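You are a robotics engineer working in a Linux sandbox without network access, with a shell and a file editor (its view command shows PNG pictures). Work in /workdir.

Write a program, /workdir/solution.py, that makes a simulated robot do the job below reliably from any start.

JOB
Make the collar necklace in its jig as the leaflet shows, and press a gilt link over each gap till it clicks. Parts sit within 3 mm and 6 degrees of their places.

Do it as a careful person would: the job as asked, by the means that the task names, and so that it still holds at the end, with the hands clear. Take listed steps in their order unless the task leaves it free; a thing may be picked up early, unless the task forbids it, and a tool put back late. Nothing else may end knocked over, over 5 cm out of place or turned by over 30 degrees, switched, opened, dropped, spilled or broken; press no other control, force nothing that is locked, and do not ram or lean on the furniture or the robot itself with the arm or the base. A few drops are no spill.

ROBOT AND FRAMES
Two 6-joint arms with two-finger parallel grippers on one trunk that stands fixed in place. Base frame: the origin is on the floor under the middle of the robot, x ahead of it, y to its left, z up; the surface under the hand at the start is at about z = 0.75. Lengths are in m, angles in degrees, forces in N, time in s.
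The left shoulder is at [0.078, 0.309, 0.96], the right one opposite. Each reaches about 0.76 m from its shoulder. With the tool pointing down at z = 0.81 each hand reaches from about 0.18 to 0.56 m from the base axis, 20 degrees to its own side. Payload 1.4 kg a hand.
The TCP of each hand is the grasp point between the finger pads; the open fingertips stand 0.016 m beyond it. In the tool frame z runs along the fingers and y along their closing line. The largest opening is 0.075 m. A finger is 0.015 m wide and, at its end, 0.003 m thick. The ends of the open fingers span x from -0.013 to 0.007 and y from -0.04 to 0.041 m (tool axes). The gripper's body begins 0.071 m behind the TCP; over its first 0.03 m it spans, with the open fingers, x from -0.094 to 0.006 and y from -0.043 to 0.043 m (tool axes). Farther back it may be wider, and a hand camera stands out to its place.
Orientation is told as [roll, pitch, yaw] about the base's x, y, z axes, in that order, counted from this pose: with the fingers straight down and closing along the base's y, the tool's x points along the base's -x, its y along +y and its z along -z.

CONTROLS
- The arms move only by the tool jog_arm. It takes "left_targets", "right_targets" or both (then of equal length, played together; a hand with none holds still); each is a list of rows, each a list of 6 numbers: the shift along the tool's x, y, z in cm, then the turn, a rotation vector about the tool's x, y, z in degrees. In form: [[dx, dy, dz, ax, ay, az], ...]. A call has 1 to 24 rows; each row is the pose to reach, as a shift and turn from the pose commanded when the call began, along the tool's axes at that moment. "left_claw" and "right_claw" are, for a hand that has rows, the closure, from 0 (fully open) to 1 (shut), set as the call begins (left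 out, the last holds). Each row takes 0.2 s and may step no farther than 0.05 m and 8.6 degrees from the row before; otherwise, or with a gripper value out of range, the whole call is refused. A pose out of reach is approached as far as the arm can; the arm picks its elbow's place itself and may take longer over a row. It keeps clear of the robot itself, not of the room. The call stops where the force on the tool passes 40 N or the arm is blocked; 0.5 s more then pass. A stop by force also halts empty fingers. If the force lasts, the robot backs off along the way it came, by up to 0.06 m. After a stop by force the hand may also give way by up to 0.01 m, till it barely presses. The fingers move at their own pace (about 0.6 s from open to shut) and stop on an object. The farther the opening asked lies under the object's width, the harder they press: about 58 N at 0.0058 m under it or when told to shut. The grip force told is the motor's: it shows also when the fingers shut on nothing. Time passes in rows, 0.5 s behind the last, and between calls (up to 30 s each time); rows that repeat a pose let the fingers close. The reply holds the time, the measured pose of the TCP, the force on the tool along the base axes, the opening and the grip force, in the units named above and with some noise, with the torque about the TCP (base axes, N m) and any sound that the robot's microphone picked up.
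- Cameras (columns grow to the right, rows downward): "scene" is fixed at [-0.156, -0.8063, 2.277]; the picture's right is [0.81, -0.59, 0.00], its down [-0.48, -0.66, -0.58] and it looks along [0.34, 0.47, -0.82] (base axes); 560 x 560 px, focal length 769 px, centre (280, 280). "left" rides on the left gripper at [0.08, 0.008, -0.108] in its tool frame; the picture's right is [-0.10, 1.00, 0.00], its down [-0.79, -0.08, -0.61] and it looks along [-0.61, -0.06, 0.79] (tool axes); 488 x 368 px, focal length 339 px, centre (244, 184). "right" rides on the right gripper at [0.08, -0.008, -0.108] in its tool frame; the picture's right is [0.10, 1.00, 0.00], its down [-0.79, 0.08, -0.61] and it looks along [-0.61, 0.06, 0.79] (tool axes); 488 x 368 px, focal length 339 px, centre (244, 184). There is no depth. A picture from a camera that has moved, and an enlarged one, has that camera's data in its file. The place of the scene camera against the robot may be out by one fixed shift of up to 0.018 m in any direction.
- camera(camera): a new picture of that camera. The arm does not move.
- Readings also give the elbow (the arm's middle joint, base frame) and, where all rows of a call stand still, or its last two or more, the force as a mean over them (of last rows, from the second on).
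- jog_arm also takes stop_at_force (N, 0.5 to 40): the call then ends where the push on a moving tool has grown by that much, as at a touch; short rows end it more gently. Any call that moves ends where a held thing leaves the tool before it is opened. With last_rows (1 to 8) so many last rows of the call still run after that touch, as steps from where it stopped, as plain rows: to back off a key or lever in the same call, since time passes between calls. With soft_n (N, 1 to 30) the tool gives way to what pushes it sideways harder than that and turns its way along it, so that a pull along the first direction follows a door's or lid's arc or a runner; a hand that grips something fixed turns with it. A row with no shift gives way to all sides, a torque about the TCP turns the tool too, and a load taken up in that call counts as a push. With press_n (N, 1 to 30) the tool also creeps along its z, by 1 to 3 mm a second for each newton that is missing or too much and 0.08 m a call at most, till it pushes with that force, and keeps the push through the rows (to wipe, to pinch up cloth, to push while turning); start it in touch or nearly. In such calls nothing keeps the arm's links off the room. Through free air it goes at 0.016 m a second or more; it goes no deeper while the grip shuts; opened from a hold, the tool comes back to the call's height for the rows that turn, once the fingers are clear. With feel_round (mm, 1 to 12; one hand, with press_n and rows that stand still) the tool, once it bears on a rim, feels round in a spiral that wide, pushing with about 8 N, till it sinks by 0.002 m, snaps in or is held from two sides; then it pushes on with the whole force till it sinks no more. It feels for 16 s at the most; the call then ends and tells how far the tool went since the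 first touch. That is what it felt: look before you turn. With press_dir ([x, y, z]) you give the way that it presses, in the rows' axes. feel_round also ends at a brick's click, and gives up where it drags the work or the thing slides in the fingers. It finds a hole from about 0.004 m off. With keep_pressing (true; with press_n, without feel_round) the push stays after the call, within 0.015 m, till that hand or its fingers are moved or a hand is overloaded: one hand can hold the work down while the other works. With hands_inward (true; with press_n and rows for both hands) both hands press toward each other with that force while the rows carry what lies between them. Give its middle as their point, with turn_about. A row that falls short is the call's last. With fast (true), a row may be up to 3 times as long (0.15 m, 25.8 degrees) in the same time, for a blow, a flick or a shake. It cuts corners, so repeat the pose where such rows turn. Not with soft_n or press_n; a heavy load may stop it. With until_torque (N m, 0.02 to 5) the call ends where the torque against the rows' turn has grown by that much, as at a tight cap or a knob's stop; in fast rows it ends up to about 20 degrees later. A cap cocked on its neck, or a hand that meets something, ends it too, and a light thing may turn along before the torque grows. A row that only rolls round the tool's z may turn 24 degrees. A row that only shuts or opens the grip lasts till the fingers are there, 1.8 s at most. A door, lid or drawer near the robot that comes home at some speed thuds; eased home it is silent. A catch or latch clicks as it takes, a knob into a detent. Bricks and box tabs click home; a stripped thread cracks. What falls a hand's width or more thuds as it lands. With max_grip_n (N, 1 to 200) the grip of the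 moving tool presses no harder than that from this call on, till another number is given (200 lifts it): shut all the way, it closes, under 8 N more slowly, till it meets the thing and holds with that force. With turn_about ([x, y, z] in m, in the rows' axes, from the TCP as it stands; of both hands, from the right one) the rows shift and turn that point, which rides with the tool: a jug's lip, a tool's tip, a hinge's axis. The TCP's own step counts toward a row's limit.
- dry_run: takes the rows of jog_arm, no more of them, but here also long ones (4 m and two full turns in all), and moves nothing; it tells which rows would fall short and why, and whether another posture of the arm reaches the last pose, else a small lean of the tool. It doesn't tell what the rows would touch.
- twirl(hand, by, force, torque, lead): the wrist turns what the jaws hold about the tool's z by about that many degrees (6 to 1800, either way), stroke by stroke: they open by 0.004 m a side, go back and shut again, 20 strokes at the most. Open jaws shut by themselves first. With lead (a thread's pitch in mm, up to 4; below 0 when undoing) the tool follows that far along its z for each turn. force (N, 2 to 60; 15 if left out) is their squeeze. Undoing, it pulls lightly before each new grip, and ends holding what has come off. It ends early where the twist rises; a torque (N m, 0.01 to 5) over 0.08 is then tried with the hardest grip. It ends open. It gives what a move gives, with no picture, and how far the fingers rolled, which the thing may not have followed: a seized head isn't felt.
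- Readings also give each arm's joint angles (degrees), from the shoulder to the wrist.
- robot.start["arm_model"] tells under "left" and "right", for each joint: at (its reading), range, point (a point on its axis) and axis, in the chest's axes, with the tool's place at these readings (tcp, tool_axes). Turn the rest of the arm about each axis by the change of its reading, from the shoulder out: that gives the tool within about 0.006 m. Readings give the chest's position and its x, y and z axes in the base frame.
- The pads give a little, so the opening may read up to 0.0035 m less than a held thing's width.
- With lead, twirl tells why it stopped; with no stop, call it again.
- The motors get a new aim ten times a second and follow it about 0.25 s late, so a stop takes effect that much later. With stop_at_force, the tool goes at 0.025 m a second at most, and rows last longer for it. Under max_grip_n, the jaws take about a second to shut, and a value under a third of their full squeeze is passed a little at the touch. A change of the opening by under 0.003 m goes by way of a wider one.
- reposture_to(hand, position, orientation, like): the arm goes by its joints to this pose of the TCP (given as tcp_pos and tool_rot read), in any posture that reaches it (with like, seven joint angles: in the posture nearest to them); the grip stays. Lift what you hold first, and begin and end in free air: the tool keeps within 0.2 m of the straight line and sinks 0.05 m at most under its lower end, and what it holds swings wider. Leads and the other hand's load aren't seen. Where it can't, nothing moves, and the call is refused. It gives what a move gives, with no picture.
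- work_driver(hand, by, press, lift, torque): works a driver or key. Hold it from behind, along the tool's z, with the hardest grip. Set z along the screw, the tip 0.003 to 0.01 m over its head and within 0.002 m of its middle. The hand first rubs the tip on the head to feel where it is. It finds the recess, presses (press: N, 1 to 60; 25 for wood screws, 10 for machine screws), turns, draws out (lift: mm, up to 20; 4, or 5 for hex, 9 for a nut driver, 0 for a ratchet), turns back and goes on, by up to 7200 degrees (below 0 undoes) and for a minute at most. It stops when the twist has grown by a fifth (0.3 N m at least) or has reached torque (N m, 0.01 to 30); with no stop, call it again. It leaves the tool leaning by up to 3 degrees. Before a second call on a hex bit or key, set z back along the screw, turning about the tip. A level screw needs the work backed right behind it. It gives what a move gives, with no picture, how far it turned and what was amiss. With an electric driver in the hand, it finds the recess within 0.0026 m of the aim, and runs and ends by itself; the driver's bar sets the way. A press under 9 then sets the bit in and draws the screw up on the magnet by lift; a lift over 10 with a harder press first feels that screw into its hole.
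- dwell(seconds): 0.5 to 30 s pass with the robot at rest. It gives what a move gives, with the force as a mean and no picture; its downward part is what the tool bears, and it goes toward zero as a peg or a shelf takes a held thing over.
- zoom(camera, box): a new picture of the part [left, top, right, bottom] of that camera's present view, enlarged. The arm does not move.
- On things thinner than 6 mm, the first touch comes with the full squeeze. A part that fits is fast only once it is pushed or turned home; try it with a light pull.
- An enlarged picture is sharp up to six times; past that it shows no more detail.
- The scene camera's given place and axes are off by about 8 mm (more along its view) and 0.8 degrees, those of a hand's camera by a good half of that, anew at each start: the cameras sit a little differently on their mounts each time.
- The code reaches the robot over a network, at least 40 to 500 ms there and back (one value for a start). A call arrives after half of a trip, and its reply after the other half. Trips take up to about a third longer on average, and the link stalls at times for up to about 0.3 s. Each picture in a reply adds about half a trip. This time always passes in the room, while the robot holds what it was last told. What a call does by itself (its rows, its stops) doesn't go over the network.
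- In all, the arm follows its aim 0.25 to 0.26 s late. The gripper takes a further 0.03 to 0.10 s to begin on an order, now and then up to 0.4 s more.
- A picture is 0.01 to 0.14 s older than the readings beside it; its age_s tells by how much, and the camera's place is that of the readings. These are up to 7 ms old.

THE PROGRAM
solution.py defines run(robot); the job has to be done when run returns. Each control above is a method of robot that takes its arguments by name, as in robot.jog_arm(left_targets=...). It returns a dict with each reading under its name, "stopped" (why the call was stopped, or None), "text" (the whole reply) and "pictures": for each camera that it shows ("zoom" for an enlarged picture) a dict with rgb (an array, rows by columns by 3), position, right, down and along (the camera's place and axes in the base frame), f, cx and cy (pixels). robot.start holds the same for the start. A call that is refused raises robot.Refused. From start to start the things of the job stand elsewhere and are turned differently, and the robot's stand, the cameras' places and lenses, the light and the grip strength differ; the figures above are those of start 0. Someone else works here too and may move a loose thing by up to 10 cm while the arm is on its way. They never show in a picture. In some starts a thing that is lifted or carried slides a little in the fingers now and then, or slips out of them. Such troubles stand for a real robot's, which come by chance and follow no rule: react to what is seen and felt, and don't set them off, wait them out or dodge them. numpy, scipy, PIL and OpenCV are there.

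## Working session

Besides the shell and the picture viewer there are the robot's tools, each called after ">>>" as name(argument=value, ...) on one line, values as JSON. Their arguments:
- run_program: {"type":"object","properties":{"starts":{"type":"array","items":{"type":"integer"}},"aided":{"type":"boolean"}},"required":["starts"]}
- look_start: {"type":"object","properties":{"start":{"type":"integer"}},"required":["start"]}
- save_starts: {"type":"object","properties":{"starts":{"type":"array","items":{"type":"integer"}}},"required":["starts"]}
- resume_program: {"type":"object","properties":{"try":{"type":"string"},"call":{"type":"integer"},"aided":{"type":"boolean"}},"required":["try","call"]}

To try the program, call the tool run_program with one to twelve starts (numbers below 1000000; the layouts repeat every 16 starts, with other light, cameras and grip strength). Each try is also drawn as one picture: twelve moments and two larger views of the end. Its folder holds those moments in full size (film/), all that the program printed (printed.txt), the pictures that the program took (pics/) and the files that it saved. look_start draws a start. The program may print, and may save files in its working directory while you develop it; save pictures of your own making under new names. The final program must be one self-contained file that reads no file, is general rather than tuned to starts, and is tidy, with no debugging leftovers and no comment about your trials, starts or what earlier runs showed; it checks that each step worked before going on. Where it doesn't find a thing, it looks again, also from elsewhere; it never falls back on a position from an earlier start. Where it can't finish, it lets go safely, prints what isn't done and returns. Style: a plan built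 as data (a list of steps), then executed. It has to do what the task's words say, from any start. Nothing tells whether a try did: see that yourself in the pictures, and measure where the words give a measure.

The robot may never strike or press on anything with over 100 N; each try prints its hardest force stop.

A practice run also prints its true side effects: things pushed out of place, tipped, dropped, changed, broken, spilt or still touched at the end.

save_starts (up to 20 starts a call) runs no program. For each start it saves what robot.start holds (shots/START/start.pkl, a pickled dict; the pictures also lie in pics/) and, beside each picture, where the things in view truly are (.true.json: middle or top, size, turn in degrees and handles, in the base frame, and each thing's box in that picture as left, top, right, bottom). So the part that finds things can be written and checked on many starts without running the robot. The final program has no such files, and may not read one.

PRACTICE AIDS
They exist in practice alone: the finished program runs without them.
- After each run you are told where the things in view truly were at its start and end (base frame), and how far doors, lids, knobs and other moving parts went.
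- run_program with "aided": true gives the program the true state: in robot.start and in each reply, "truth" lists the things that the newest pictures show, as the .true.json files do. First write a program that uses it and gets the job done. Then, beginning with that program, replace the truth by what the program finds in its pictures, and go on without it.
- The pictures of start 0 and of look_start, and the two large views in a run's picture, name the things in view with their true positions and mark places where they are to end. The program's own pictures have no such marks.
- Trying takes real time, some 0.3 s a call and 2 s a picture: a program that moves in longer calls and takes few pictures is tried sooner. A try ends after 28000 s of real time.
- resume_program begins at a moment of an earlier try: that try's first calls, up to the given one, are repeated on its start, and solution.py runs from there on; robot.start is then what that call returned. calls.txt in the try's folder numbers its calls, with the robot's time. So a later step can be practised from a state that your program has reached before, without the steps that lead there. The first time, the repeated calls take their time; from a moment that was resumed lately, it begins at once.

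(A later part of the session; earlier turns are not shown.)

```bash
cd /workdir && cat src/a_geom.py src/b_vision.py
```

```text
"""Makes the collar necklace in its jig: nine plaques into their pockets, nine links over the gaps.

All work is planned in the work frame: the base frame's height, but with its origin under the jig's
middle and the big pocket toward -x. Each arm learns where it stands in that frame from pictures of
the jig. Poses are 4 x 4 matrices, lengths are metres and angles are radians.
"""
import contextlib
import copy
import itertools
from collections import Counter, namedtuple

import cv2
import numpy as np
from numpy.linalg import inv, norm
from scipy.optimize import least_squares
from scipy.spatial.transform import Rotation

MM, DEG = 0.001, np.pi / 180
X, Y, Z = 0, 1, 2
UP = np.array([0.0, 0.0, 1.0])

# ---------------------------------------------------------------------------------------- the plan

Step = namedtuple('Step', 'action kind bearing', defaults=(None, None))

# The leaflet's order. Bearings are degrees round the jig's middle; the big pocket is at 180.
PLAN = [
    Step('calibrate'),
    Step('survey'),
    Step('lay', 'white', 180),
    Step('lay', 'red', 140), Step('lay', 'red', -140),
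    Step('lay', 'green', 100), Step('lay', 'green', -100),
    Step('lay', 'blue', 60), Step('lay', 'blue', -60),
    Step('lay', 'yellow', 20), Step('lay', 'yellow', -20),
    Step('inspect'),
    Step('survey'),
    *(Step('join', 'link', gap) for gap in (160, 120, 80, 40, 0, -40, -80, -120, -160)),
    Step('secure'),
    Step('withdraw'),
]


class Setback(Exception):
    """An action did not turn out as meant; the step may be tried again."""


# ---------------------------------------------------------------------------------------- geometry

def turn(axis, angle):
    """Pose, or array of poses, turned about a coordinate axis."""
    angle = np.asarray(angle, float)
    pose = np.zeros(angle.shape + (4, 4)) + np.eye(4)
    i, j = (axis + 1) % 3, (axis + 2) % 3
    pose[..., i, i] = pose[..., j, j] = np.cos(angle)
    pose[..., j, i], pose[..., i, j] = np.sin(angle), -np.sin(angle)
    return pose


def shift(x=0.0, y=0.0, z=0.0):
    """Pose, or array of poses, shifted along the coordinate axes."""
    offset = np.stack(np.broadcast_arrays(x, y, z), -1)
    pose = np.zeros(offset.shape[:-1] + (4, 4)) + np.eye(4)
    pose[..., :3, 3] = offset
    return pose


def carried(pose, points):
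    """Points given in a pose's own frame, in the outer frame."""
    return points @ pose[..., :3, :3].swapaxes(-1, -2) + pose[..., None, :3, 3]


def nudged(pose, motion):
    """The pose shifted by motion[:3] and turned about its own origin by the vector motion[3:]."""
    result = shift(*(pose[:3, 3] + motion[:3]))
    result[:3, :3] = Rotation.from_rotvec(motion[3:6]).as_matrix() @ pose[:3, :3]
    return result


def yawed(pose, angle):
    """The pose turned about the vertical through its own origin."""
    return nudged(pose, np.r_[0, 0, 0, angle * UP])


def motion_between(start, end):
    """The motion, or array of motions, with which nudged() takes start to end."""
    spin = Rotation.from_matrix(end[..., :3, :3] @ start[..., :3, :3].swapaxes(-1, -2)).as_rotvec()
    return np.concatenate([end[..., :3, 3] - start[..., :3, 3], spin], -1)


def unit(vectors):
    return vectors / np.maximum(norm(vectors, axis=-1, keepdims=True), 1e-12)


def ramp(value, zero, one):
    return np.clip((value - zero) / (one - zero), 0, 1)


def grid(*axes):
    """Every combination of the given values, as one flat array for each axis."""
    return [a.ravel() for a in np.meshgrid(*axes, indexing='ij')]


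def spread(along_mm, about_deg):
    """Standard deviations of a pose, from millimetres and degrees."""
    return np.r_[np.full(3, MM) * along_mm, np.full(3, DEG) * about_deg]


def mirrored(half_mm):
    half = np.array(half_mm) * MM
    return np.r_[half, half[::-1] * [-1, 1]]


def rectangle(x0, x1, y0, y1):
    return np.array([[x0, y0], [x1, y0], [x1, y1], [x0, y1]])


def circle(radius, count=12):
    angle = np.arange(count) * 2 * np.pi / count
    return radius * np.c_[np.cos(angle), np.sin(angle)]


def widened(outline, margin):
    """A convex, anticlockwise outline with all its edges moved outward."""
    normal = unit(np.roll(outline, -1, 0) - outline)[:, ::-1] * [1, -1]
    before = np.roll(normal, 1, 0)
    return outline + margin * (normal + before) / (1 + (normal * before).sum(1))[:, None]


def level(outline, z):
    return np.c_[outline, np.full(len(outline), z)]


def along_edges(corners, pitch):
    """Points spread over the edges of a closed polygon, and the edge's direction at each."""
    edges = np.roll(corners, -1, 0) - corners
    ends = np.cumsum(norm(edges, axis=1))
    run = np.arange(pitch / 2, ends[-1], pitch)
    index = np.searchsorted(ends, run)
    direction = unit(edges)[index]
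    return (corners + edges)[index] - direction * (ends[index] - run)[:, None], direction


# ----------------------------------------------------------------------------------------- the kit

TABLE_Z, BOARD_Z, RAIL_Z, JIG_Z = 0.750, 0.758, 0.768, 0.770
JIG_RADIUS, RING_RADIUS = 0.126, 0.0617
RIM_HEIGHT = 3 * MM
RIM_SLOPE = np.array([(0.38, 0), (0.38, 1.6), (1.4, 2.6)]) * MM  # a rim's inner side: out from the plaque, and up
RIM_BACK = np.array([(3.35, 0), (3.35, 1.6), (3.35, 2.6)]) * MM
PLAQUE_HEIGHT = 10.8 * MM
HOLE_ACROSS, HOLE_OUT = 16.25 * MM, 13.2 * MM
LINK_SIZE, PEG_LENGTH, PEG_SPAN = np.array([28.8, 12, 9]) * MM, 8 * MM, 21.2 * MM
SLOT_XS, SLOT_YS = (-0.03, 0.03, 0.09), (-0.325, -0.155)
SMALL_OUTLINE = mirrored([(18.8, 0), (29.7, 30), (25.8, 33.95)])
BIG_OUTLINE = mirrored([(18.8, 0), (29.7, 30), (26.85, 46.85), (13.8, 56.85)])

# solids: convex point sets; top: corners of the sharp-edged top face, if there is one.
Shape = namedtuple('Shape', 'solids top size')


def plaque_shape(outline):
    """A plaque about its middle: y points away from the jig's middle, z out of the painted face."""
    size = np.r_[np.ptp(outline, axis=0), PLAQUE_HEIGHT]
    top = level(outline - [0, size[Y] / 2], PLAQUE_HEIGHT / 2)
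    return Shape([np.r_[top, top * [1, 1, -1]]], top, size)


def link_shape():
    """A link about the middle of its bar: x runs along the bar, the pegs point to -z."""
    rounding = np.array([2.8, 2.7, 1.9]) * MM
    ways = unit(np.array(grid(*[(-1, -0.5, -0.01, 0.01, 0.5, 1)] * 3)).T)
    bar = np.sign(ways) * (LINK_SIZE / 2 - rounding) + ways * rounding
    peg = np.vstack([level(circle(radius * MM), -LINK_SIZE[Z] / 2 - part * PEG_LENGTH)
                     for radius, part in ((1.6, 0), (1.9, 0.6), (0.7, 0.975))])
    return Shape([bar, peg + [PEG_SPAN / 2, 0, 0], peg - [PEG_SPAN / 2, 0, 0]], None, LINK_SIZE)


PAINTS = ('red', 'green', 'blue', 'yellow')
SHAPES = dict.fromkeys(PAINTS, plaque_shape(SMALL_OUTLINE))
SHAPES.update(white=plaque_shape(BIG_OUTLINE), link=link_shape())
POCKETS = {step.bearing: step.kind for step in PLAN if step.action == 'lay'}


def seat_of(kind, bearing):
    """Where a part belongs."""
    if kind == 'link':
        radius = (RING_RADIUS + HOLE_OUT) * np.cos(20 * DEG) + HOLE_ACROSS * np.sin(20 * DEG)
        height = PLAQUE_HEIGHT + LINK_SIZE[Z] / 2
    else:
        radius, height = RING_RADIUS + SHAPES[kind].size[Y] / 2, PLAQUE_HEIGHT / 2
    return turn(Z, (bearing - 90) * DEG) @ shift(0, radius, JIG_Z + height)


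def toe_in(kind):
    """How a part is held in its seat: a plaque leans on its inner edge, so that the pocket's taper guides it."""
    toe = shift(0, -SHAPES[kind].size[Y] / 2, -PLAQUE_HEIGHT / 2)
    return np.eye(4) if kind == 'link' else toe @ turn(X, 6 * DEG) @ inv(toe)


def pocket_outline(bearing):
    kind = POCKETS[bearing]
    return carried(seat_of(kind, bearing), SHAPES[kind].top)[:, :2]


def rim_sections():
    """Cross sections of the pockets' rims over the jig's floor, and the rim's direction at each."""
    sections, directions = [], []
    for bearing in POCKETS:
        outline = level(pocket_outline(bearing), 0)
        for index, (a, b) in enumerate(zip(outline, np.roll(outline, -1, 0))):
            if index == len(outline) - 2 or norm(b - a) < 0.01:
                continue
            out = np.cross(unit(b - a), [0, 0, 1])
            back = RIM_BACK if index else RIM_SLOPE * [-1, 1] - [2 * a @ out, 0]  # neighbours' rims lie back to back
            for part in np.linspace(0.15, 0.85, int(norm(b - a) / 0.005)):
                sections.append([a + (b - a) * part + out * across + [0, 0, up] for across, up in np.r_[RIM_SLOPE, back]])
                directions.append(unit(b - a))
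    return np.array(sections), np.array(directions)


RIMS, RIM_DIRECTIONS = rim_sections()
JIG = shift(z=JIG_Z)


# --------------------------------------------------------------------------------------- the robot

UPPER_ARM, FOREARM, FOREARM_BEND, WRIST_LINK, SHOULDER_OUT = 0.264, 0.25224, 13.76 * DEG, 0.07395, 0.02
TIP_FROM_TCP = shift(z=0.016)  # poses of the hand are those of the point between the fingers' ends
TIP_FROM_WRIST = shift(0.044, 0, 0.1823)
JOINT_LOW = np.array([-135, -60, 27, -82, -80, -114]) * DEG
JOINT_HIGH = np.array([135, 112, 165, 82, 80, 114]) * DEG
INWARD_SWING = 64 * DEG  # how far the robot lets an arm cross in front of its trunk
BEAM_MIDDLE, BEAM_SIZE = np.array([0, 0, 0.823]), np.array([0.296, 0.86, 0.045])  # it carries the shoulders
WIDEST = 0.075

# Sections of a finger in mm: height over its end, back edge, front edge, thickness.
FINGER = np.array([(0, -5.5, 6, 2.2), (25, -30.5, 6, 7.2), (48, -55, 6, 15.5), (65, -96, 6, 22),
                   (87, -96, 6, 24)]) * MM


def arm_frames(joints):
    """Poses of upper arm, forearm, both wrist links, hand and tip, from the arm's own base."""
    q = np.moveaxis(joints, -1, 0)
    upper = turn(Z, q[0]) @ shift(SHOULDER_OUT) @ turn(Y, q[1])
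    fore = upper @ shift(z=UPPER_ARM) @ turn(Y, q[2])
    pitch = fore @ shift(-FOREARM * np.sin(FOREARM_BEND), 0, FOREARM * np.cos(FOREARM_BEND)) @ turn(Y, q[3])
    wrist = pitch @ shift(z=WRIST_LINK) @ turn(X, q[4])
    hand = wrist @ turn(Z, q[5])
    return upper, fore, pitch, wrist, hand, hand @ TIP_FROM_WRIST


def arm_joints(tip, least_elbow=FOREARM_BEND):
    """The joint angles for poses of the tip; beyond the arm's reach, those that stretch it toward them."""
    x, y, z = np.moveaxis((tip @ inv(TIP_FROM_WRIST))[..., :3, 3], -1, 0)
    swing = np.arctan2(y, x)
    local = turn(Z, -swing) @ tip
    pitch = np.arctan2(local[..., 0, 2], local[..., 2, 2]) % (2 * np.pi)
    side = -np.arcsin(local[..., 1, 2].clip(-1, 1))
    rest = turn(X, -side) @ turn(Y, -pitch) @ local
    out, up = np.hypot(x, y) - SHOULDER_OUT - WRIST_LINK * np.sin(pitch), z - WRIST_LINK * np.cos(pitch)
    cosine = ((out ** 2 + up ** 2 - UPPER_ARM ** 2 - FOREARM ** 2) / (2 * UPPER_ARM * FOREARM)).clip(-1, 1)
    bend = np.maximum(np.arccos(cosine), least_elbow - FOREARM_BEND)
    lift = np.arctan2(out, up) - np.arctan2(FOREARM * np.sin(bend), UPPER_ARM + FOREARM * np.cos(bend))
    elbow = bend + FOREARM_BEND
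    roll = np.arctan2(rest[..., 1, 0], rest[..., 0, 0])
    return np.stack([swing, lift, elbow, pitch - lift - elbow, side, roll], -1)


def gravity_torques(joints):
    """Roughly what the arm's own weight puts on each joint but the first, in N m."""
    frames = arm_frames(joints)[:5]
    masses = ((1.47, (0, 0, 0.13)), (1.0, (-0.03, 0, 0.12)), (0.47, (0, 0, 0.06)), (0.4, (0, 0, 0)),
              (0.9, (0.009, 0, 0.071)))
    centres = [(mass, (frame @ shift(*centre))[..., :3, 3]) for frame, (mass, centre) in zip(frames, masses)]
    torques = []
    for index, (frame, axis) in enumerate(zip(frames, (Y, Y, Y, X, Z))):
        moment = sum(mass * (centre - frame[..., :3, 3]) for mass, centre in centres[index:])
        torques.append((np.cross(moment, [0, 0, -9.81]) * frame[..., :3, axis]).sum(-1))
    return np.stack(torques, -1)


def finger_solids(opening, pieces=len(FINGER) - 1):
    """Convex pieces of both fingers, from their ends up."""
    return [np.array([(x, side * (opening / 2 + 0.2 * MM + y), -up) for up, back, front, thick in FINGER[i:i + 2]
                      for x in (back, front) for y in (0, thick)])
            for side in (-1, 1) for i in range(pieces)]


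# ------------------------------------------------------------------------------------------ seeing

class Shot:
    """A hand camera's picture; pose has x to the picture's right, y down it and z along the view."""

    def __init__(self, picture, posture, tip, mount, opening, balance):
        self.rgb = cv2.GaussianBlur(np.float32(picture['rgb'] * balance), (0, 0), 0.6)
        self.focal, self.centre = picture['f'], np.array([picture['cx'], picture['cy']]) - 0.5
        self.posture, self.tip, self.pose, self.opening = posture, tip, tip @ mount, opening
        self.free = np.ones(self.rgb.shape[:2], np.float32)
        palm = np.array(grid((-0.02, 0.008), (-0.06, 0.06), (-0.085, -0.1))).T
        self.blank(*(carried(tip, solid) for solid in finger_solids(opening) + [palm]))

    def blank(self, *solids):
        """Marks what convex solids cover as not to be looked at."""
        for solid in solids:
            corners = cv2.convexHull(self.project(solid).clip(-1e4, 1e4).round().astype(np.int32))
            cv2.fillConvexPoly(self.free, corners, 0)
            cv2.polylines(self.free, [corners], True, 0, int(self.focal / 110) + 1)

    def seen_from(self, frame):
        """The same picture, with the camera's pose told in another frame."""
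        shot = copy.copy(self)
        shot.pose = inv(frame) @ self.pose
        return shot

    @property
    def eye(self):
        return self.pose[:3, 3]

    def project(self, points):
        seen = (points - self.eye) @ self.pose[:3, :3]
        return seen[..., :2] / np.maximum(seen[..., 2:], MM) * self.focal + self.centre

    def ground(self, pixels, height):
        """Where the rays through pixels meet a level plane."""
        rays = (pixels - self.centre) / self.focal @ self.pose[:3, :2].T + self.pose[:3, 2]
        return self.eye + rays * (height - self.eye[Z]) / np.minimum(rays[..., 2:], -0.01)

    def scale(self, point):
        """Pixels a metre, at a point's distance."""
        return self.focal / max((point - self.eye) @ self.pose[:3, 2], 0.05)

    def across(self, points, directions):
        """Unit vectors in the picture at right angles to edges through the points."""
        return unit(self.project(points + MM * directions) - self.project(points))[:, ::-1] * [1, -1]

    def sight_planes(self, pixels, normals):
        """Normals of the planes through the camera and through lines in the picture."""
        lean = (normals * (self.centre - pixels)).sum(1) / self.focal
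        return unit(np.c_[normals, lean]) @ self.pose[:3, :3].T


def sample(image, pixels):
    pixels = np.float32(pixels)
    return cv2.remap(image, pixels[..., 0], pixels[..., 1], cv2.INTER_LINEAR)


def warmth(rgb):
    """High on the jig's pale wood and low on its rims, with or without a sheen."""
    return (rgb[..., 1] - 0.88 * rgb[..., 2]).clip(0) + 8


def likeness(kind, rgb):
< truncated lines 353-369 >
..., but gilt has to be redder than yellow paint."""
    redness = (rgb[..., 0] - rgb[..., 1]) / (np.ptp(rgb, axis=-1) + 1)
    return likeness(kind, rgb) * (ramp(redness, 0.03, 0.2).clip(0.35) if kind == 'link' else 1)


def surface_likeness(kind, rgb):
    """As likeness(), but gilt may gleam, white may lie in shadow and paint may be paled by a sheen."""
    if kind == 'link':
        gleam = ramp(rgb[..., 1], 150, 190) * ramp(rgb @ [-2, 3, -1], 12, 30) * ramp(rgb @ [1, -1, 0], -15, -3)
        return np.maximum(patch_likeness(kind, rgb), 0.5 * gleam)
    if kind == 'white':
        return np.sqrt(ramp(rgb.min(-1), 45, 220)) * ramp(np.ptp(rgb, axis=-1) / (rgb.max(-1) + 8), 0.26, 0.14)
    if kind not in PAINTS:
        return likeness(kind, rgb)
    sheen = (rgb.min(-1, keepdims=True) - 90).clip(0) * (0.5 if kind == 'yellow' else 1)
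    paled = np.maximum(likeness(kind, rgb - sheen), likeness('white', rgb) * (1 - likeness('wood', rgb)))
    return np.maximum(likeness(kind, rgb), paled)


def peak(scores, offsets):
    """For each row of scores: the offset of its highest value, between samples, and that value."""
    rows, best = np.arange(len(scores)), scores.argmax(1)
    inner = best.clip(1, len(offsets) - 2)
    before, top, after = (scores[rows, inner + k] for k in (-1, 0, 1))
    between = ((after - before) / np.maximum(4 * top - 2 * before - 2 * after, 1e-6)).clip(-0.5, 0.5)
    return offsets[inner] + between * (offsets[1] - offsets[0]), top * (best == inner)


# points: on the model, in its own frame; planes: where the picture shows them; support: 0 to 1.
Edges = namedtuple('Edges', 'points planes support')
NO_EDGES = Edges(np.zeros((0, 3)), np.zeros((0, 3)), np.zeros(0))


class Fit(namedtuple('Fit', 'pose matched in_sight stiffness')):
    """A pose, with how many of the model's edge points the pictures bear out, of so many in sight."""

    @property
    def share(self):
        return self.matched / max(self.in_sight, 25)


def rim_edges(shot, pose, reach, hidden=None):
    """Finds the dark bands of the jig's rims within reach of where a pose of the jig puts them."""
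    world = carried(pose, RIMS)
    pixels, normals = shot.project(world), shot.across(world[:, 0], RIM_DIRECTIONS @ pose[:3, :3].T)
    extent, rows = (pixels * normals[:, None]).sum(2), np.arange(len(RIMS))
    first, last = extent.argmin(1), extent.argmax(1)
    scale = shot.scale(pose[:3, 3])
    span, side = max(reach * scale, 2), max(0.7 * MM * scale, 0.8)
    offsets, step = np.arange(-span, span + 0.1, 0.5), normals[:, None]
    falls, usable = [], 1
    for corner, out in ((first, -side * step), (last, side * step)):
        line = pixels[rows, corner][:, None] + offsets[:, None] * step
        beside, on = (warmth(sample(shot.rgb, line + way)) for way in (out, -out))
        falls.append((beside - on).clip(0) / beside.max(1, keepdims=True))
        usable = usable * likeness('wood', sample(shot.rgb, line + 2.5 * out)) * sample(shot.free, line)
    offset, strength = peak(2 * np.sqrt(falls[0] * falls[1]) * usable, offsets)
    middle = (pixels[rows, first] + pixels[rows, last]) / 2
    keep = sample(shot.free, middle[None])[0] > 0.99
    if hidden:
        keep &= ~hidden(world.mean(1), shot.eye)
    planes = shot.sight_planes(middle + offset[:, None] * normals, normals)
    return Edges((RIMS[rows, first] + RIMS[rows, last])[keep] / 2, planes[keep], ramp(strength, 0.1, 0.25)[keep])


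def outline_probes(shot, shape, pose):
    """Points on a shape's outline and top edges, their outward ways in the picture, and which are creases."""
    solids = [carried(pose, solid) for solid in shape.solids]
    loops = [solid[cv2.convexHull(np.float32(shot.project(solid)), returnPoints=False)[:, 0]] for solid in solids]
    borders = [np.float32(shot.project(loop)) for loop in loops]
    probes = []
    for loop in loops + ([] if shape.top is None else [carried(pose, shape.top)]):
        crease = len(probes) == len(loops)
        points, directions = along_edges(loop, 1.5 * MM)
        pixels, normals = shot.project(points), shot.across(points, directions)
        normals *= np.sign(((pixels - pixels.mean(0)) * normals).sum(1))[:, None]
        beyond = pixels + normals * 0.8 * MM * shot.scale(points[0])
        inside = np.array([any(cv2.pointPolygonTest(border, tuple(p), False) > 0 for border in borders)
                           for p in beyond])
        probes.append(np.c_[points, normals, inside][inside == crease])
    probes = np.vstack(probes)
    return probes[:, :3], probes[:, 3:5], probes[:, 5] > 0


def outline_edges(shot, pose, reach, kind, shape, hidden=None):
    """Finds the edges of a thing within reach of where a pose of it puts them."""
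    points, normals, crease = outline_probes(shot, shape, pose)
    pixels, scale = shot.project(points), shot.scale(pose[:3, 3])
    keep = sample(shot.free, pixels[None])[0] > 0.99
    if hidden:
        keep &= ~hidden(points, shot.eye)
    if not keep.any():
        return NO_EDGES
    points, pixels, normals, crease = points[keep], pixels[keep], normals[keep], crease[keep]
    span, side = max(reach * scale, 1.5), max(0.7 * MM * scale, 1.5)
    offsets, out = np.arange(-span, span + 0.1, 0.5), normals[:, None]
    line = pixels[:, None] + offsets[:, None] * out
    inner, outer = (sample(shot.rgb, line + way * out) for way in (-0.9, 0.9))
    within, without = (sum(surface_likeness(kind, sample(shot.rgb, line + way * k * side * out)) for k in (1, 2)) / 2
                       for way in (-1, 1))
    without = np.maximum(without, 0.8 * surface_likeness(kind, sample(shot.rgb, line + 4 * side * out)))
    contrast = norm(inner - outer, axis=2) / (norm(inner + outer, axis=2).mean(1, keepdims=True) / 2 + 30)
    brighter = (inner - outer).mean(2)
    lit = (brighter > 0) & (np.ptp(outer, axis=2) - np.ptp(inner, axis=2) < 0.2 * brighter)  # and not a white dot
    fitting = np.where(crease[:, None], within * lit, ramp(within - without, 0.05, 0.5))
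    scores = contrast * fitting * (sample(shot.free, line + side * out) > 0.99)
    offset, strength = peak(scores * (1 - 0.5 * (offsets / span) ** 2), offsets)
    offset += 0.08 * MM * scale  # a thing darkens toward its rim, which makes it look smaller
    planes = shot.sight_planes(pixels + offset[:, None] * normals, normals)
    return Edges(carried(inv(pose), points), planes, ramp(strength, 0.03, 0.1))


def refine(guess, doubt, shots, find_edges, reaches_mm):
    """Moves a pose until its model's edges lie on those in the shots; two shots may disagree a little."""
    pose, rift, sides = guess, np.zeros(3), np.arange(len(shots)) - (len(shots) - 1) / 2
    trust = np.r_[doubt, np.full(3, 0.4 * MM)] ** -2
    for reach in np.array(reaches_mm) * MM:
        found = [find_edges(shot, shift(*side * rift) @ pose, reach) for shot, side in zip(shots, sides)]
        points, planes, support = (np.concatenate(column) for column in zip(*found))
        wanted = np.concatenate([edges.planes @ shot.eye for edges, shot in zip(found, shots)])
        parting = planes * np.repeat(sides, [len(edges.points) for edges in found])[:, None]
        for _ in range(3):
            world = carried(pose, points)
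            miss = wanted - (planes * world).sum(1) - parting @ rift
            slopes = np.c_[planes, np.cross(world - pose[:3, 3], planes), parting]
            weight = support / (1 + (2 * miss / reach) ** 2) ** 2 / (0.3 * MM + reach / 4) ** 2
            stiffness = slopes.T @ (slopes * weight[:, None]) + np.diag(trust)
            pull = slopes.T @ (weight * miss) + np.r_[motion_between(pose, guess), -rift] * trust
            change = np.linalg.solve(stiffness, pull)
            pose, rift = nudged(pose, change), rift + change[6:]
    return Fit(pose, (support * ramp(abs(miss), reach, reach / 3)).sum(), len(points), stiffness[:6, :6])


def fit_part(kind, guess, doubt, shots, reaches_mm=(5, 4, 3, 2, 1.3, 1), hidden=None):
    def find_edges(shot, pose, reach):
        return outline_edges(shot, pose, reach, kind, SHAPES[kind], hidden)
    return refine(guess, doubt, shots, find_edges, reaches_mm)


def search_jig(shot, near, radius, yaws):
    """Seeks the rims' pattern round a pose, allowing for a camera that is some degrees off."""
    cell, half = 3 * MM, 44
    size = int(0.012 * shot.scale(near[:3, 3])) | 1
    dark = cv2.morphologyEx(np.log(warmth(shot.rgb)), cv2.MORPH_BLACKHAT, np.ones((size, size), np.uint8))
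    wood = cv2.erode(cv2.blur(likeness('wood', shot.rgb), (5, 5)), np.ones((5, 5), np.uint8))
    dark = cv2.GaussianBlur(dark.clip(0, 0.5) * wood * shot.free, (0, 0), 2)
    patterns = []
    for yaw in yaws:
        pattern = np.zeros((2 * half + 1,) * 2, np.float32)
        spots = (carried(turn(Z, yaw), RIMS.mean(1)) / cell).round().astype(int) + half
        pattern[spots[:, X], spots[:, Y]] = 1
        patterns.append(cv2.GaussianBlur(pattern, (0, 0), 1) - cv2.GaussianBlur(pattern, (0, 0), 3))
    ticks = np.arange(-radius - half * cell, radius + half * cell, cell)
    plane = level(np.array(grid(ticks, ticks)).T, 0).reshape(len(ticks), len(ticks), 3)
    best, best_pose = -np.inf, near
    for rise, roll, pitch in itertools.product((-0.02, 0, 0.02), *[np.array([-6, -2, 2, 6]) * DEG] * 2):
        pose = near @ shift(z=rise) @ turn(X, roll) @ turn(Y, pitch)
        flat = sample(dark, shot.project(carried(pose, plane)))
        for yaw, pattern in zip(yaws, patterns):
            _, score, _, (column, row) = cv2.minMaxLoc(cv2.matchTemplate(flat, pattern, cv2.TM_CCORR))
            if score > best:
                best, best_pose = score, pose @ shift(ticks[row + half], ticks[column + half]) @ turn(Z, yaw)
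    return refine(best_pose, spread(30, 10), [shot], rim_edges, (10, 8, 6, 4, 2.5, 1.5, 1.2))


def lying(kind, roll=0, rise=0):
    """A part's pose on the plane z = 0, rolled about its length and raised at one end by so many degrees."""
    pose = turn(Y, rise * DEG) @ turn(X, roll * DEG)
    return shift(z=-carried(pose, np.vstack(SHAPES[kind].solids))[:, Z].min()) @ pose


def resting_ways(kind):
    """The ways a part can lie on a level surface: for each, its poses at all yaws."""
    if kind != 'link':
        return [turn(Z, np.arange(0, 360, 10) * DEG) @ lying(kind)]
    return [turn(Z, np.arange(0, 180, 12) * DEG) @ lying(kind, roll, rise)
            for roll, rise in ((0, 0), (90, 0), (-90, 0), (180, 0), (0, 90), (0, -90))]


def best_overlay(kind, poses, shots):
    """Of poses that differ in yaw only, the one whose outline covers the kind's colour best, shifted there."""
    shape, middle = SHAPES[kind], poses[0, :3, 3]
    moves = np.array(grid(np.arange(-18, 19, 1.5), np.arange(-18, 19, 1.5), np.arange(-9, 13, 3))).T * MM
    scores = np.zeros((len(poses), len(moves))) - abs(moves[:, Z]) / MM
    half = int(norm(shape.size) / 2 / MM) + 8
    for shot in shots:
        cell, centre = shot.scale(middle) * MM, shot.project(middle)
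        spots = ((shot.project(middle + moves) - centre) / cell).round().astype(int)
        reach = abs(spots).max()
        pixels = centre + cell * np.dstack(np.meshgrid(*[np.arange(-reach - half, reach + half + 1)] * 2))
        evidence = (patch_likeness(kind, sample(shot.rgb, pixels)) - 0.4) * sample(shot.free, pixels)
        for score, pose in zip(scores, poses):
            mask = np.zeros((2 * half + 1,) * 2, np.float32)
            for solid in [shape.top] if kind == 'white' else shape.solids:
                corners = (shot.project(carried(pose, solid)) - centre) / cell + half
                cv2.fillConvexPoly(mask, cv2.convexHull(corners.round().astype(np.int32)), 1)
            mask -= 0.3 * cv2.dilate(mask, np.ones((7, 7), np.uint8))
            match = cv2.matchTemplate(np.float32(evidence), mask, cv2.TM_CCORR)
            score += match[spots[:, 1] + reach, spots[:, 0] + reach]
    which, move = np.unravel_index(scores.argmax(), scores.shape)
    return shift(*moves[move]) @ poses[which]


def recognise(kind, spot, shots, relief):
    """The pose of a part that lies near a spot of a surface, whichever way up."""
    def fitted(guess, tilt):
        return fit_part(kind, guess, spread(8, (tilt, tilt, 10)), shots, hidden=relief.hides)

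    def merit(fit):
        points = carried(fit.pose, np.vstack(SHAPES[kind].solids))
        sunk = (relief.height(points[:, None] + level(circle(3 * MM, 6), 0)).min(1) - points[:, Z]).max()
        afloat = relief.gap(points, 3).min()
        return fit.matched - 0.5 * fit.in_sight - 30 * ramp(sunk, 2 * MM, 7 * MM) - 10 * ramp(afloat, 3 * MM, 8 * MM)

    flat = [fitted(best_overlay(kind, shift(*spot) @ poses, shots), 0.05) for poses in resting_ways(kind)]
    leaning = [fitted(nudged(fit.pose, np.r_[0, 0, 0, lean, 0]), 10) for fit in flat for lean in circle(12 * DEG, 4)]
    flat, leaning = max(flat, key=merit), max(leaning, key=merit)
    uneven = np.ptp(relief.height(carried(leaning.pose, np.vstack(SHAPES[kind].solids)), 1)) > MM
    plainly = merit(leaning) > merit(flat) + (0.05 if uneven else 0.12) * flat.in_sight
    return leaning if plainly and abs(leaning.pose[Z, :3]).max() < np.cos((5 if uneven else 8) * DEG) else flat


def colour_share(kind, pose, shot, hidden):
    """How much of a part's middle shows its colour, give or take a little; None where it is out of sight."""
    size = SHAPES[kind].size
    points = carried(pose, level(circle(0.38, 24) * size[:2], 0 if kind == 'link' else size[Z] / 2))
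    pixels = shot.project(points + level(np.r_[[(0, 0)], circle(3 * MM, 6), circle(6 * MM)], 0)[:, None])
    seen = (sample(shot.free, pixels).min(0) > 0.99) & ~hidden(points, shot.eye)
    return surface_likeness(kind, sample(shot.rgb, pixels))[:, seen].mean(1).max() if seen.mean() > 0.7 else None


def likely_spots(kind, shots, relief, hints):
    """Places where the shots show a patch of a part's colour and size, the likeliest first."""
    cell = 2 * MM
    xs, ys = np.arange(-0.22, 0.26, cell), np.arange(-0.58, 0.58, cell)
    plane = level(np.array(grid(xs, ys)).T, RAIL_Z).reshape(len(xs), len(ys), 3)
    blur = np.sqrt(SHAPES[kind].size[:2].prod()) / cell / 3
    total, views = 0, 0
    for shot in shots:
        pixels = shot.project(plane).clip(-1e4, 1e4)
        patches = sample(np.float32(patch_likeness(kind, shot.rgb) * shot.free), pixels)
        total += (cv2.GaussianBlur(patches, (0, 0), blur) - 1.2 * cv2.GaussianBlur(patches, (0, 0), 2.5 * blur)).clip(0)
        views += sample(shot.free, pixels)
    scores = np.float32(total / np.maximum(cv2.GaussianBlur(views, (0, 0), blur), 1))
    peaks = (scores == cv2.dilate(scores, np.ones((11, 11), np.uint8))) & (scores > 0.08)
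    peaks &= (relief.height(plane) < 0.79) & (plane[..., X] > xs[1])
    for hint in hints:
        scores += 0.2 * ramp(norm(plane[..., :2] - hint, axis=2), 0.1, 0.02)
    note('spots', kind, sorted(np.c_[scores[peaks] * 100, plane[peaks][:, :2] / MM].astype(int).tolist())[::-1][:12])
    return plane[peaks][np.argsort(-scores[peaks])]
```

```bash
cd /workdir && cat src/c_room.py src/d_arm.py
```

```text
# --------------------------------------------------------------------------------------- obstacles

class Relief:
    """The height of everything on the table, in cells of a millimetre."""
    CORNER, CELLS = np.array([-0.7, -0.85]), (1150, 1700)

    def __init__(self, heights):
        self.grown = {0: heights}
        self.loose = []  # the places of the parts that a touch would upset

    @classmethod
    def of_bench(cls, robot_place):
        heights = np.full(cls.CELLS, TABLE_Z, np.float32)
        relief = cls(heights)
        relief.add(rectangle(-0.175, 0.135, -0.37, 0.37), BOARD_Z)
        relief.add(circle(JIG_RADIUS, 60), JIG_Z)
        for quarter in range(4):
            stop = carried(turn(Z, quarter * np.pi / 2), level(rectangle(0.127, 0.135, -0.02, 0.02), 0))
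            relief.add(stop[:, :2], RAIL_Z)
        for x, side in itertools.product(SLOT_XS, (-1, 1)):
            relief.add(rectangle(x + side * 0.003, x + side * 0.009, *SLOT_YS), RAIL_Z)
        for bearing in POCKETS:
            rim = cls.cells(widened(pocket_outline(bearing), 3 * MM))
            cv2.polylines(heights, [rim[:, ::-1].copy()], True, JIG_Z + RIM_HEIGHT)
        relief.add(rectangle(0.212, 0.45, -0.85, 0.85), 0.795)  # other people's things lie round the board
        relief.add(rectangle(0.255, 0.45, -0.85, 0.85), 0.86)
        for side, start in ((1, 0.44), (-1, 0.55)):
            relief.add(rectangle(-0.25, 0.45, side * start, side * 0.85), 0.82)
        for x in np.arange(0.137, 0.29, 0.002):  # the leaflet leans back
            relief.add(rectangle(x, 0.3, -0.185, 0.245), 0.765 + (x - 0.137) * 1.7)
        for outline, height in ((rectangle(-0.2, 0.147, -0.47, 0.47), 0.898), (circle(0.13), 1.6),
                                (circle(0.09) + [0.06, 0.3], 1.1), (circle(0.09) + [0.06, -0.3], 1.1)):
            relief.add(carried(robot_place, level(outline, 0))[:, :2], height)
        return relief

    @classmethod
    def cells(cls, points):
        return ((points[..., :2] - cls.CORNER) / MM).round().clip(0, np.array(cls.CELLS) - 1).astype(np.int32)

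    def add(self, outline, height):
        cells = self.cells(outline)
        low, high = cells.min(0), cells.max(0) + 1
        window = self.grown[0][low[X]:high[X], low[Y]:high[Y]]
        block = np.zeros_like(window)
        cv2.fillConvexPoly(block, cv2.convexHull((cells - low)[:, ::-1].copy()), float(height))
        np.maximum(window, block, out=window)

    def with_parts(self, parts, floor=0.0):
        relief = Relief(self.grown[0].clip(floor))
        for part in parts:
            if part.bearing is None:
                relief.loose.append(part.place)
            for solid in part.solids:
                relief.add(solid[:, :2], solid[:, Z].max())
        return relief

    def height(self, points, margin_mm=0):
        """The highest thing within a margin of the points' places."""
        if margin_mm not in self.grown:
            disc = cv2.getStructuringElement(cv2.MORPH_ELLIPSE, (2 * margin_mm + 1,) * 2)
            self.grown[margin_mm] = cv2.dilate(self.grown[0], disc)
        cells = self.cells(points)
        return self.grown[margin_mm][cells[..., X], cells[..., Y]]

    def gap(self, points, margin_mm=0):
        return points[..., Z] - self.height(points, margin_mm)

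    def hides(self, points, eye):
        """Which points cannot be seen from the eye."""
        path = points[:, None] + unit(eye - points)[:, None] * np.arange(1, 40)[:, None] * MM
        return (self.gap(path) < -1.2 * MM).any(1)

    def hides_in_pocket(self, points, eye):
        return self.hides(points, eye) | (points[:, Z] < JIG_Z + 2 * RIM_HEIGHT)


HAND_CORNERS = np.array([(-96, 0, -65), (-5.5, 0, 0), (6, 0, 0), (99, 0, -123)]) * MM  # of its side view


def hand_points(opening):
    """Points on the fingers, the palm and the camera, in the tip's frame."""
    ups = np.array([0, 3, 6, 10, 14, 19, 25, 36, 48, 65, 87]) * MM
    backs, fronts, thicks = (np.interp(ups, FINGER[:, 0], FINGER[:, k]) for k in (1, 2, 3))
    fingers = [(x, side * (opening / 2 + y), -up) for up, back, front, thick in zip(ups, backs, fronts, thicks)
               for x in np.linspace(back, front, 3) for y in (0, max(thick, 3 * MM)) for side in (-1, 1)]
    camera = [(x, y, -up) for x, up in ((0.06, 0.1), (0.099, 0.123), (0.115, 0.145)) for y in (-0.032, 0, 0.032)]
    return np.array(fingers + camera)


def arm_points(joints):
    """Points round the forearm and the wrist, from the arm's own base."""
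    _, fore, pitch, wrist, _, _ = arm_frames(joints)
    ring = level(circle(0.04, 8), 0)
    round_fore = np.vstack([ring + [-0.03, 0, z] for z in (0.12, 0.18, 0.24)])
    round_pitch = np.vstack([ring[:, [0, 2, 1]] + [0, y, 0] for y in (-0.04, 0.04)])
    round_wrist = np.vstack([ring + [0, 0, 0.08], ring + [0, 0, 0.04]]
                            + [ring[:, [2, 0, 1]] + [x, 0, 0] for x in (-0.095, -0.05, 0.035)])
    return np.concatenate([carried(fore, round_fore), carried(pitch, round_pitch), carried(wrist, round_wrist)], -2)


def hand_gap(relief, tips, opening, margin_mm):
    """How far the hand is from touching anything; points far from the tip are granted less."""
    points = hand_points(opening)
    return (relief.gap(carried(tips, points), margin_mm) - 0.035 * norm(points[:, [X, Z]], axis=1)).min(-1)


# ------------------------------------------------------------------------------------------- grasps

# tip: the hand's pose in the part's frame; width: what the jaws close on; cost: how poor a hold it is.
Grasps = namedtuple('Grasps', 'tip width cost')
PAD_SPOTS = np.array([(0, 3, 0), (3.5, 2, 0.1), (-3, 2, 0.1), (2, 3.5, 0), (4, 1, 1)])  # x and depth in mm, cost


def grasps_across(frame, width, pitches, cost, spots=PAD_SPOTS):
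    """Grasps that close along a frame's y at its origin; a negative pitch lowers the camera's side."""
    flip, pitch, spot = grid((0, np.pi), pitches, range(len(spots)))
    across, depth, extra = spots[spot].T
    tips = frame @ turn(Z, flip) @ turn(Y, np.pi + pitch * DEG) @ shift(-across * MM, 0, depth * MM)
    return Grasps(tips, np.full(len(tips), width), cost + extra)


def reaching_to(height, grasps):
    """The grasps, raised or lowered till the fingers end at a height of the part."""
    lowest = carried(grasps.tip, HAND_CORNERS[1:3])[..., Z].min(1)
    return grasps._replace(tip=shift(z=height - lowest) @ grasps.tip)


def between_pegs(grasps):
    """The grasps, shifted along the link till the finger passes midway between its pegs."""
    outline = carried(grasps.tip, along_edges(finger_solids(0)[0][[0, 2, 6, 4]], 0.5 * MM)[0])
    passing = np.ma.masked_where(abs(outline[..., Y]) > 2.5 * MM, outline[..., X])
    return grasps._replace(tip=shift(-(passing.min(1) + passing.max(1)).filled(0) / 2) @ grasps.tip)


def together(families):
    return Grasps(*(np.concatenate(column) for column in zip(*families)))


def grasps_of(kind):
    shape, pitches = SHAPES[kind], np.arange(-70, 51, 5)
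    if kind == 'link':
        round_about, either_side = np.arange(-180, 180, 5), turn(X, [np.pi / 2, -np.pi / 2])
        return together([grasps_across(turn(Z, np.pi / 2), shape.size[X], round_about, 0),
                         grasps_across(np.eye(4), shape.size[Y], round_about[::2], 2),
                         *(between_pegs(grasps_across(side, shape.size[Z], pitches[4:14], 3, PAD_SPOTS[:2]))
                           for side in either_side),
                         *(grasps_across(over_peg, shape.size[Z] + PEG_LENGTH, round_about[::2], 5, PAD_SPOTS[[0, 3]])
                           for over_peg in shift([-PEG_SPAN / 2, PEG_SPAN / 2], 0, -PEG_LENGTH / 2) @ either_side[0])])
    corner = shape.top[shape.top[:, X].argmax()]
    return together([*(reaching_to(z * MM, grasps_across(shift(x * MM), shape.size[Y], pitches, abs(x) / 10 + 2 * z,
                                                         PAD_SPOTS[:1])) for x in (0, -7, 7) for z in (0, 1.5)),
                     grasps_across(shift(0, corner[Y], MM) @ turn(Z, np.pi / 2), shape.size[X], pitches[::2], 3)])


GRASPS = {kind: grasps_of(kind) for kind in SHAPES}
# Poses of the shut hand with its leading corner just over the middle of a link's back.
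TAMPS = together([grasps_across(shift(z=LINK_SIZE[Z] / 2 + 3 * MM) @ turn(Z, yaw * DEG), 0.0, [pitch], -pitch / 5,
                                np.array([(5.5, 0, 0)])) for yaw in range(0, 180, 15) for pitch in range(-45, -4, 5)])


# ------------------------------------------------------------------------------------------ an arm

# How an arm truly stands: its base in the work frame, errors of its joint readings, its give under
# its own weight, and the turn of its camera about the tip.
Errors = namedtuple('Errors', 'base joints sag camera')
ERROR_DOUBT = Errors(spread((300, 300, 12), (1, 1, 10)), np.r_[0.01, [2.5] * 5] * DEG,
                     np.array([0.1, 0.3, 0.3, 0.3, 0.3]) * DEG, np.full(3, 0.5 * DEG))
FRICTION = np.array([0.1, 0.32, 0.12, 0.18, 0.16, 0.18]) * DEG  # how far the joints stop short of their aim
STIFFNESS = np.array([80, 80, 80, 10, 10, 10])  # of the joints, in N m a radian
BACKLASH = 0.13 * DEG  # of the first joint
ANCHOR = np.array([0.4, 0.3, 0.96])  # where the left hand's place is read truly when it points down


class Arm:
    """Moves one arm by poses in the work frame and takes its camera's pictures."""

    def __init__(self, robot, name, side):
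        self.robot, self.name, self.side = robot, name, side
        self.told_base = shift(0.06, 0.3 * side, 0.96)
        self.errors = Errors(*(np.zeros_like(doubt) for doubt in ERROR_DOUBT))
        self.robot_place = None
        self.sightings = []  # of the jig: the posture, the jig's pose in the camera and how firm that is
        self.balance = np.ones(3)
        self.slack = 0.0
        self.clicks = self.pops = 0  # how often a link was heard to go home, and to come out again
        self.joints = self.aim = self.told_joints(self.told_tip(robot.start))
        self.read(robot.start)
        self.whole_view = robot.start['pictures'][name]
        self.mount = self.told_mount = inv(self.told_tip(robot.start)) @ self.told_camera(self.whole_view)

    # -- readings

    def told_tip(self, reply):
        tcp = shift(*reply[self.name + '_tcp_pos'])
        tcp[:3, :3] = Rotation.from_euler('xyz', reply[self.name + '_tool_rot'], degrees=True).as_matrix()
        return tcp @ turn(Y, np.pi) @ TIP_FROM_TCP

    @staticmethod
    def told_camera(picture):
        pose = shift(*picture['position'])
        pose[:3, :3] = Rotation.from_matrix(np.c_[picture['right'], picture['down'], picture['along']]).as_matrix()
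        return pose

    def told_joints(self, tip):
        return arm_joints(inv(self.told_base) @ tip)

    def note_joints(self, joints):
        self.slack = np.clip(self.slack + joints[0] - self.joints[0], -BACKLASH, BACKLASH)
        self.joints = joints

    def read(self, reply):
        self.note_joints(self.told_joints(self.told_tip(reply)))
        self.opening = reply[self.name + '_grip_width']
        self.joint_readings = list(reply[self.name + '_joint angles'])
        heard = reply['text'].partition('heard')[2].split('\n')[0]
        self.clicks += heard.count('snap') + heard.count('click')
        self.pops += heard.count('pop')

    # -- the calibrated model

    @property
    def base(self):
        return nudged(self.told_base, self.errors.base)

    @property
    def posture(self):
        """The joint readings without the backlash."""
        return self.joints - np.eye(6)[0] * self.slack

    @property
    def tip(self):
        return self.tip_at(self.posture)

    @property
    def camera_mount(self):
        return nudged(np.eye(4), np.r_[0, 0, 0, self.errors.camera]) @ self.mount

    @property
    def anchor(self):
        """Where in the work frame the hand is when it is at the place at which its reading is true."""
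        posture = self.told_joints(shift(*ANCHOR * [1, self.side, 1]) @ turn(Y, np.pi) @ TIP_FROM_TCP)
        return (self.tip_at(posture) @ inv(TIP_FROM_TCP))[:2, 3]

    def sag_at(self, joints):
        return np.insert(self.errors.sag * gravity_torques(joints), 0, 0, axis=-1)

    def tip_at(self, joints):
        return self.base @ arm_frames(joints + self.errors.joints + self.sag_at(joints))[-1]

    def joints_for(self, tips):
        joints = arm_joints(inv(self.base) @ tips, JOINT_LOW[2] + self.errors.joints[2]) - self.errors.joints
        return joints - self.sag_at(joints)

    def ease(self, tips):
        """How far the joints, as read and in truth, stay from their limits; below zero a pose is out of reach."""
        joints = arm_joints(inv(self.base) @ tips)[None] - self.errors.joints
        if self.robot_place is not None:
            joints = np.array([joints[0], arm_joints(inv(self.robot_place @ self.told_base) @ tips)])
        margins = np.minimum(joints - JOINT_LOW, JOINT_HIGH - joints).min(-1)
        inward = INWARD_SWING + self.side * joints[..., 0]
        bent = 2 * DEG + 0.35 * (joints[..., 2] - JOINT_LOW[2])
        return np.min([margins, inward, bent], axis=(0, 1))

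    def body_gap(self, relief, tips, opening):
        """How far the arm is from the things on the table, and the hand from where the robot will not let it go."""
        hand = carried(self.told_base @ arm_frames(self.joints_for(tips))[-1], hand_points(opening))
        from_beam = norm((abs(hand - BEAM_MIDDLE) - BEAM_SIZE / 2).clip(0), axis=-1) - 0.012
        from_shoulder = norm(hand[..., :2] - self.told_base[:2, 3], axis=-1) - 0.045
        forearm = carried(self.base, arm_points(arm_joints(inv(self.base) @ tips)))
        return np.concatenate([from_beam, from_shoulder, relief.gap(forearm, 4)], -1).min(-1)

    def note_sighting(self, shot, fit):
        """Keeps a fit of the jig for the calibration, if it is a good one; tells whether it is."""
        good = fit.matched > max(50, 0.5 * fit.in_sight)
        if good:
            self.sightings.append((shot.posture, inv(shot.pose) @ fit.pose, fit.stiffness))
        return good

    def calibrate(self):
        """Fits the arm's errors to its sightings, discounting those that disagree with the rest."""
        postures, seen, firmness = (np.array(column) for column in zip(*self.sightings))
        doubt = np.concatenate(ERROR_DOUBT)
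        weights = np.linalg.cholesky(inv(inv(firmness) + np.diag(spread(0.3, 0.06) ** 2)))

        def misfits(scaled):
            self.errors = Errors(*np.split(scaled * doubt, np.cumsum([len(d) for d in ERROR_DOUBT])[:-1]))
            return np.einsum('si,sij->sj', motion_between(JIG, self.tip_at(postures) @ self.camera_mount @ seen), weights)

        best, trust = np.concatenate(self.errors) / doubt, 1
        for _ in range(5):
            best = least_squares(lambda scaled: np.append(trust * misfits(scaled), scaled), best, max_nfev=10).x
            sizes = norm(misfits(best), axis=1, keepdims=True)
            trust = 1 / (1 + (sizes / max(2 * np.median(sizes), 3)) ** 2)

    # -- motion

    def play(self, postures, opening=None, **options):
        """Runs through a list of postures; tells whether the robot let it run to the end."""
        if opening is not None:
            options[self.name + '_claw'] = float(np.clip(1 - opening / WIDEST, 0, 1))
        for first in range(0, len(postures), 24):
            chunk = np.array([self.aim, *postures[first:first + 24]])
            tcps = arm_frames(chunk)[-1] @ inv(TIP_FROM_TCP)
            rows = motion_between(np.eye(4), inv(tcps[0]) @ tcps[1:]) / spread(10, 1)
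            reply = self.robot.jog_arm(**{self.name + '_targets': rows.tolist()}, **options)
            self.read(reply)
            note(reply, self)
            if reply['stopped'] or 'commanded pose is now' in reply['text']:
                self.aim = self.joints
                return False
            self.aim = chunk[-1]
            if 'out of reach' in reply['text'] or abs(self.aim - self.joints).max() > 9 * DEG:
                self.take_up_aim()
                return False
        return True

    def take_up_aim(self):
        """Makes the arm's present pose its commanded one, which drifts in the course of many relative moves."""
        self.aim = self.joints
        tcp = self.told_base @ arm_frames(self.aim)[-1] @ inv(TIP_FROM_TCP) @ turn(Y, np.pi)
        angles = Rotation.from_matrix(tcp[:3, :3]).as_euler('xyz', degrees=True)
        with contextlib.suppress(self.robot.Refused):
            self.read(self.robot.reposture_to(hand=self.name, position=tcp[:3, 3].tolist(), orientation=angles.tolist(),
                                              like=self.joint_readings))

    def sweep(self, path, pace=1.0, opening=None):
        """Follows a finely divided path of postures, starting and ending gently."""
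        tips = arm_frames(path)[-1]
        steps = motion_between(tips[:-1], tips[1:])
        effort = np.maximum(norm(steps[:, :3], axis=1) / 0.044, norm(steps[:, 3:], axis=1) / (7.8 * DEG))
        progress = np.r_[0, np.cumsum(np.maximum(effort, abs(np.diff(path, axis=0)).max(1) / (12 * DEG)))]
        rows = np.arange(int(progress[-1] / pace) + 3)
        marks = np.cumsum(np.minimum(np.minimum(rows, rows[::-1]) + 1, 3))
        postures = np.array([np.interp(marks / marks[-1] * progress[-1], progress, q) for q in path.T]).T
        if not self.play([*postures, postures[-1]], opening):
            raise Setback(f'the {self.name} arm was stopped on its way')

    def travel(self, goal, relief, opening=None, load=None):
        """Goes to a posture by the smallest detour that clears everything; load: points of a held part."""
        sunk = -hand_gap(relief, self.tip, self.opening, 4)
        if sunk > 0:
            self.rise(min(sunk + 0.01, 0.05))
        part = np.linspace(0, 1, 61)[:, None]
        hump = np.minimum(5 * np.minimum(part, 1 - part), 1)
        openings = {self.opening, self.opening if opening is None else opening}
        best, best_path = -np.inf, None
        for lift, fold in itertools.product((0, 2, 4, 7, 11, 16, 24, 35), (0, 0.8, -0.6)):
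            path = self.aim + (goal - self.aim) * part + hump * lift * DEG * np.array([0, -1, fold, 0, 0, 0])
            tips = self.tip_at(path)
            gaps = [self.body_gap(relief, tips, max(openings))] + [hand_gap(relief, tips, o, 4) for o in openings]
            if load is not None:
                gaps.append(relief.gap(carried(tips, load), 4).min(-1))
            gap = np.min(gaps, axis=0)
            from_ends = [norm(tips[:, :3, 3] - tips[end, :3, 3], axis=1) for end in (0, -1)]
            wanted = np.minimum(gap[0] + 0.1 * from_ends[0], gap[-1] + 0.1 * from_ends[1]).clip(None, 0.018)
            spare = (gap - wanted).min()
            if spare > best:
                best, best_path = spare, path
            if spare > -2 * MM:
                break
        self.sweep(best_path, 1.0 if load is None else 0.8, opening)

    def slide(self, tip, step=5 * MM, opening=None, bias=0.0):
        """Goes straight to a pose, aiming past it by the joints' friction; tells whether it ran freely."""
        start = self.tip
        motion = motion_between(start, tip)
        count = max(2, int(np.ceil(max(norm(motion[:3]) / step, norm(motion[3:]) / (4 * DEG)))))
        postures = self.joints_for(np.array([nudged(start, motion * (k + 1) / count) for k in range(count)]))
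        way = ((postures - self.posture) / (0.1 * DEG)).clip(-1, 1)
        postures[:, 0] += way[:, 0] * BACKLASH + (1 - abs(way[:, 0])) * self.slack
        return self.play(postures + way * FRICTION + bias, opening)

    def settle(self, tip, level_mm=0.7, height_mm=1.0, tries=8):
        """Corrects the hand's place until it is within the tolerances; tells whether it got there."""
        bias = np.zeros(6)
        for attempt in range(tries + 1):
            miss = (tip[:3, 3] - self.tip[:3, 3]) / MM
            if norm(miss[:2]) < level_mm and abs(miss[Z]) < height_mm:
                return True
            if attempt == tries or not self.slide(tip, bias=bias):
                return False
            bias += (0.35 * (self.joints_for(tip) - self.posture)).clip(-0.1 * DEG, 0.1 * DEG)

    def wiggle_down(self, tip, sway):
        """Lowers the hand to a pose while it swings to and fro by the vector sway, and a little across that."""
        part = np.linspace(0, 1, 25)[1:, None]
        swing = np.sin(6 * np.pi * part) * sway + 0.3 * np.cos(6 * np.pi * part) * np.cross(sway, UP)
        offsets = swing * np.interp(part, (0, 0.1, 0.7, 0.95), (0, 1, 1, 0)) + (1 - part) * UP * (self.tip - tip)[Z, 3]
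        postures = self.joints_for(shift(*offsets.T) @ tip)
        way = (np.diff(postures, axis=0, prepend=[self.posture]) / (0.1 * DEG)).clip(-1, 1)
        self.play(postures + way * (FRICTION + np.eye(6)[0] * BACKLASH))

    def rise(self, height):
        goal = shift(z=height) @ self.tip
        if not (self.slide(goal, 6 * MM) or self.slide(goal, 6 * MM)):
            raise Setback(f'the {self.name} hand cannot be lifted')

    def push(self, tip, forces):
        """Aims so far off a pose that the soft arm, held there, pushes with each of the forces in turn."""
        posture = self.joints_for(tip)
        levers = (self.tip_at(posture + MM * np.eye(6)) - self.tip_at(posture))[:, :3, 3] / MM
        self.play(posture + np.array(forces) @ levers.T / STIFFNESS)
        note('push', mm(motion_between(tip, self.tip)))

    def ease_off(self):
        """Takes back a push slowly, so that the arm does not spring up."""
        self.play(self.joints + np.outer(np.linspace(0.92, 0, 9) ** 2, self.aim - self.joints))

    def set_jaws(self, opening, **options):
        self.play([self.joints] * 3, opening, **options)

    # -- pictures

    def shoot(self, point=None, width=0.1):
        """A picture: the whole view, or enlarged to so many metres round a point."""
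        if point is None:
            reply = self.robot.camera(camera=self.name)
        else:
            whole = self.whole_view
            seen = carried(inv(self.tip @ self.camera_mount), point[None])[0]
            size = np.array(whole['rgb'].shape[1::-1])
            half = size / 2 * np.clip(width * whole['f'] / seen[Z] / size[0], 0.2, 0.95)
            middle = np.clip(seen[:2] / seen[Z] * whole['f'] + [whole['cx'], whole['cy']], half, size - half)
            reply = self.robot.zoom(camera=self.name, box=[int(v) for v in np.r_[middle - half, middle + half]])
        picture, = reply['pictures'].values()
        self.note_joints(self.told_joints(self.told_camera(picture) @ inv(self.told_mount)))
        return Shot(picture, self.posture, self.tip, self.camera_mount, self.opening, self.balance)

    def viewpoints(self, point, relief, distances, slants, rolls=(0,), above=0.3, room=0.02):
        """Free poses that show a point beyond the fingertips, with the direction from it to the camera."""
        bearing, slant, roll, distance = grid(np.arange(-180, 180, 15), slants, rolls, distances)
        cameras = (shift(*point) @ turn(Z, (bearing + 90) * DEG) @ turn(X, np.pi - slant * DEG)
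                   @ turn(Z, roll * DEG) @ shift(z=-distance) @ turn(X, -above))
        tips = cameras @ inv(self.camera_mount)
        tips = tips[self.ease(tips) > 2 * DEG]
        gaps = [self.body_gap(relief, tips, WIDEST)] + [hand_gap(relief, tips, o, 4) for o in (0, WIDEST)]
        tips = tips[np.min(gaps, axis=0) > room]
        return tips, (tips @ self.camera_mount)[:, :3, 3] - point
```

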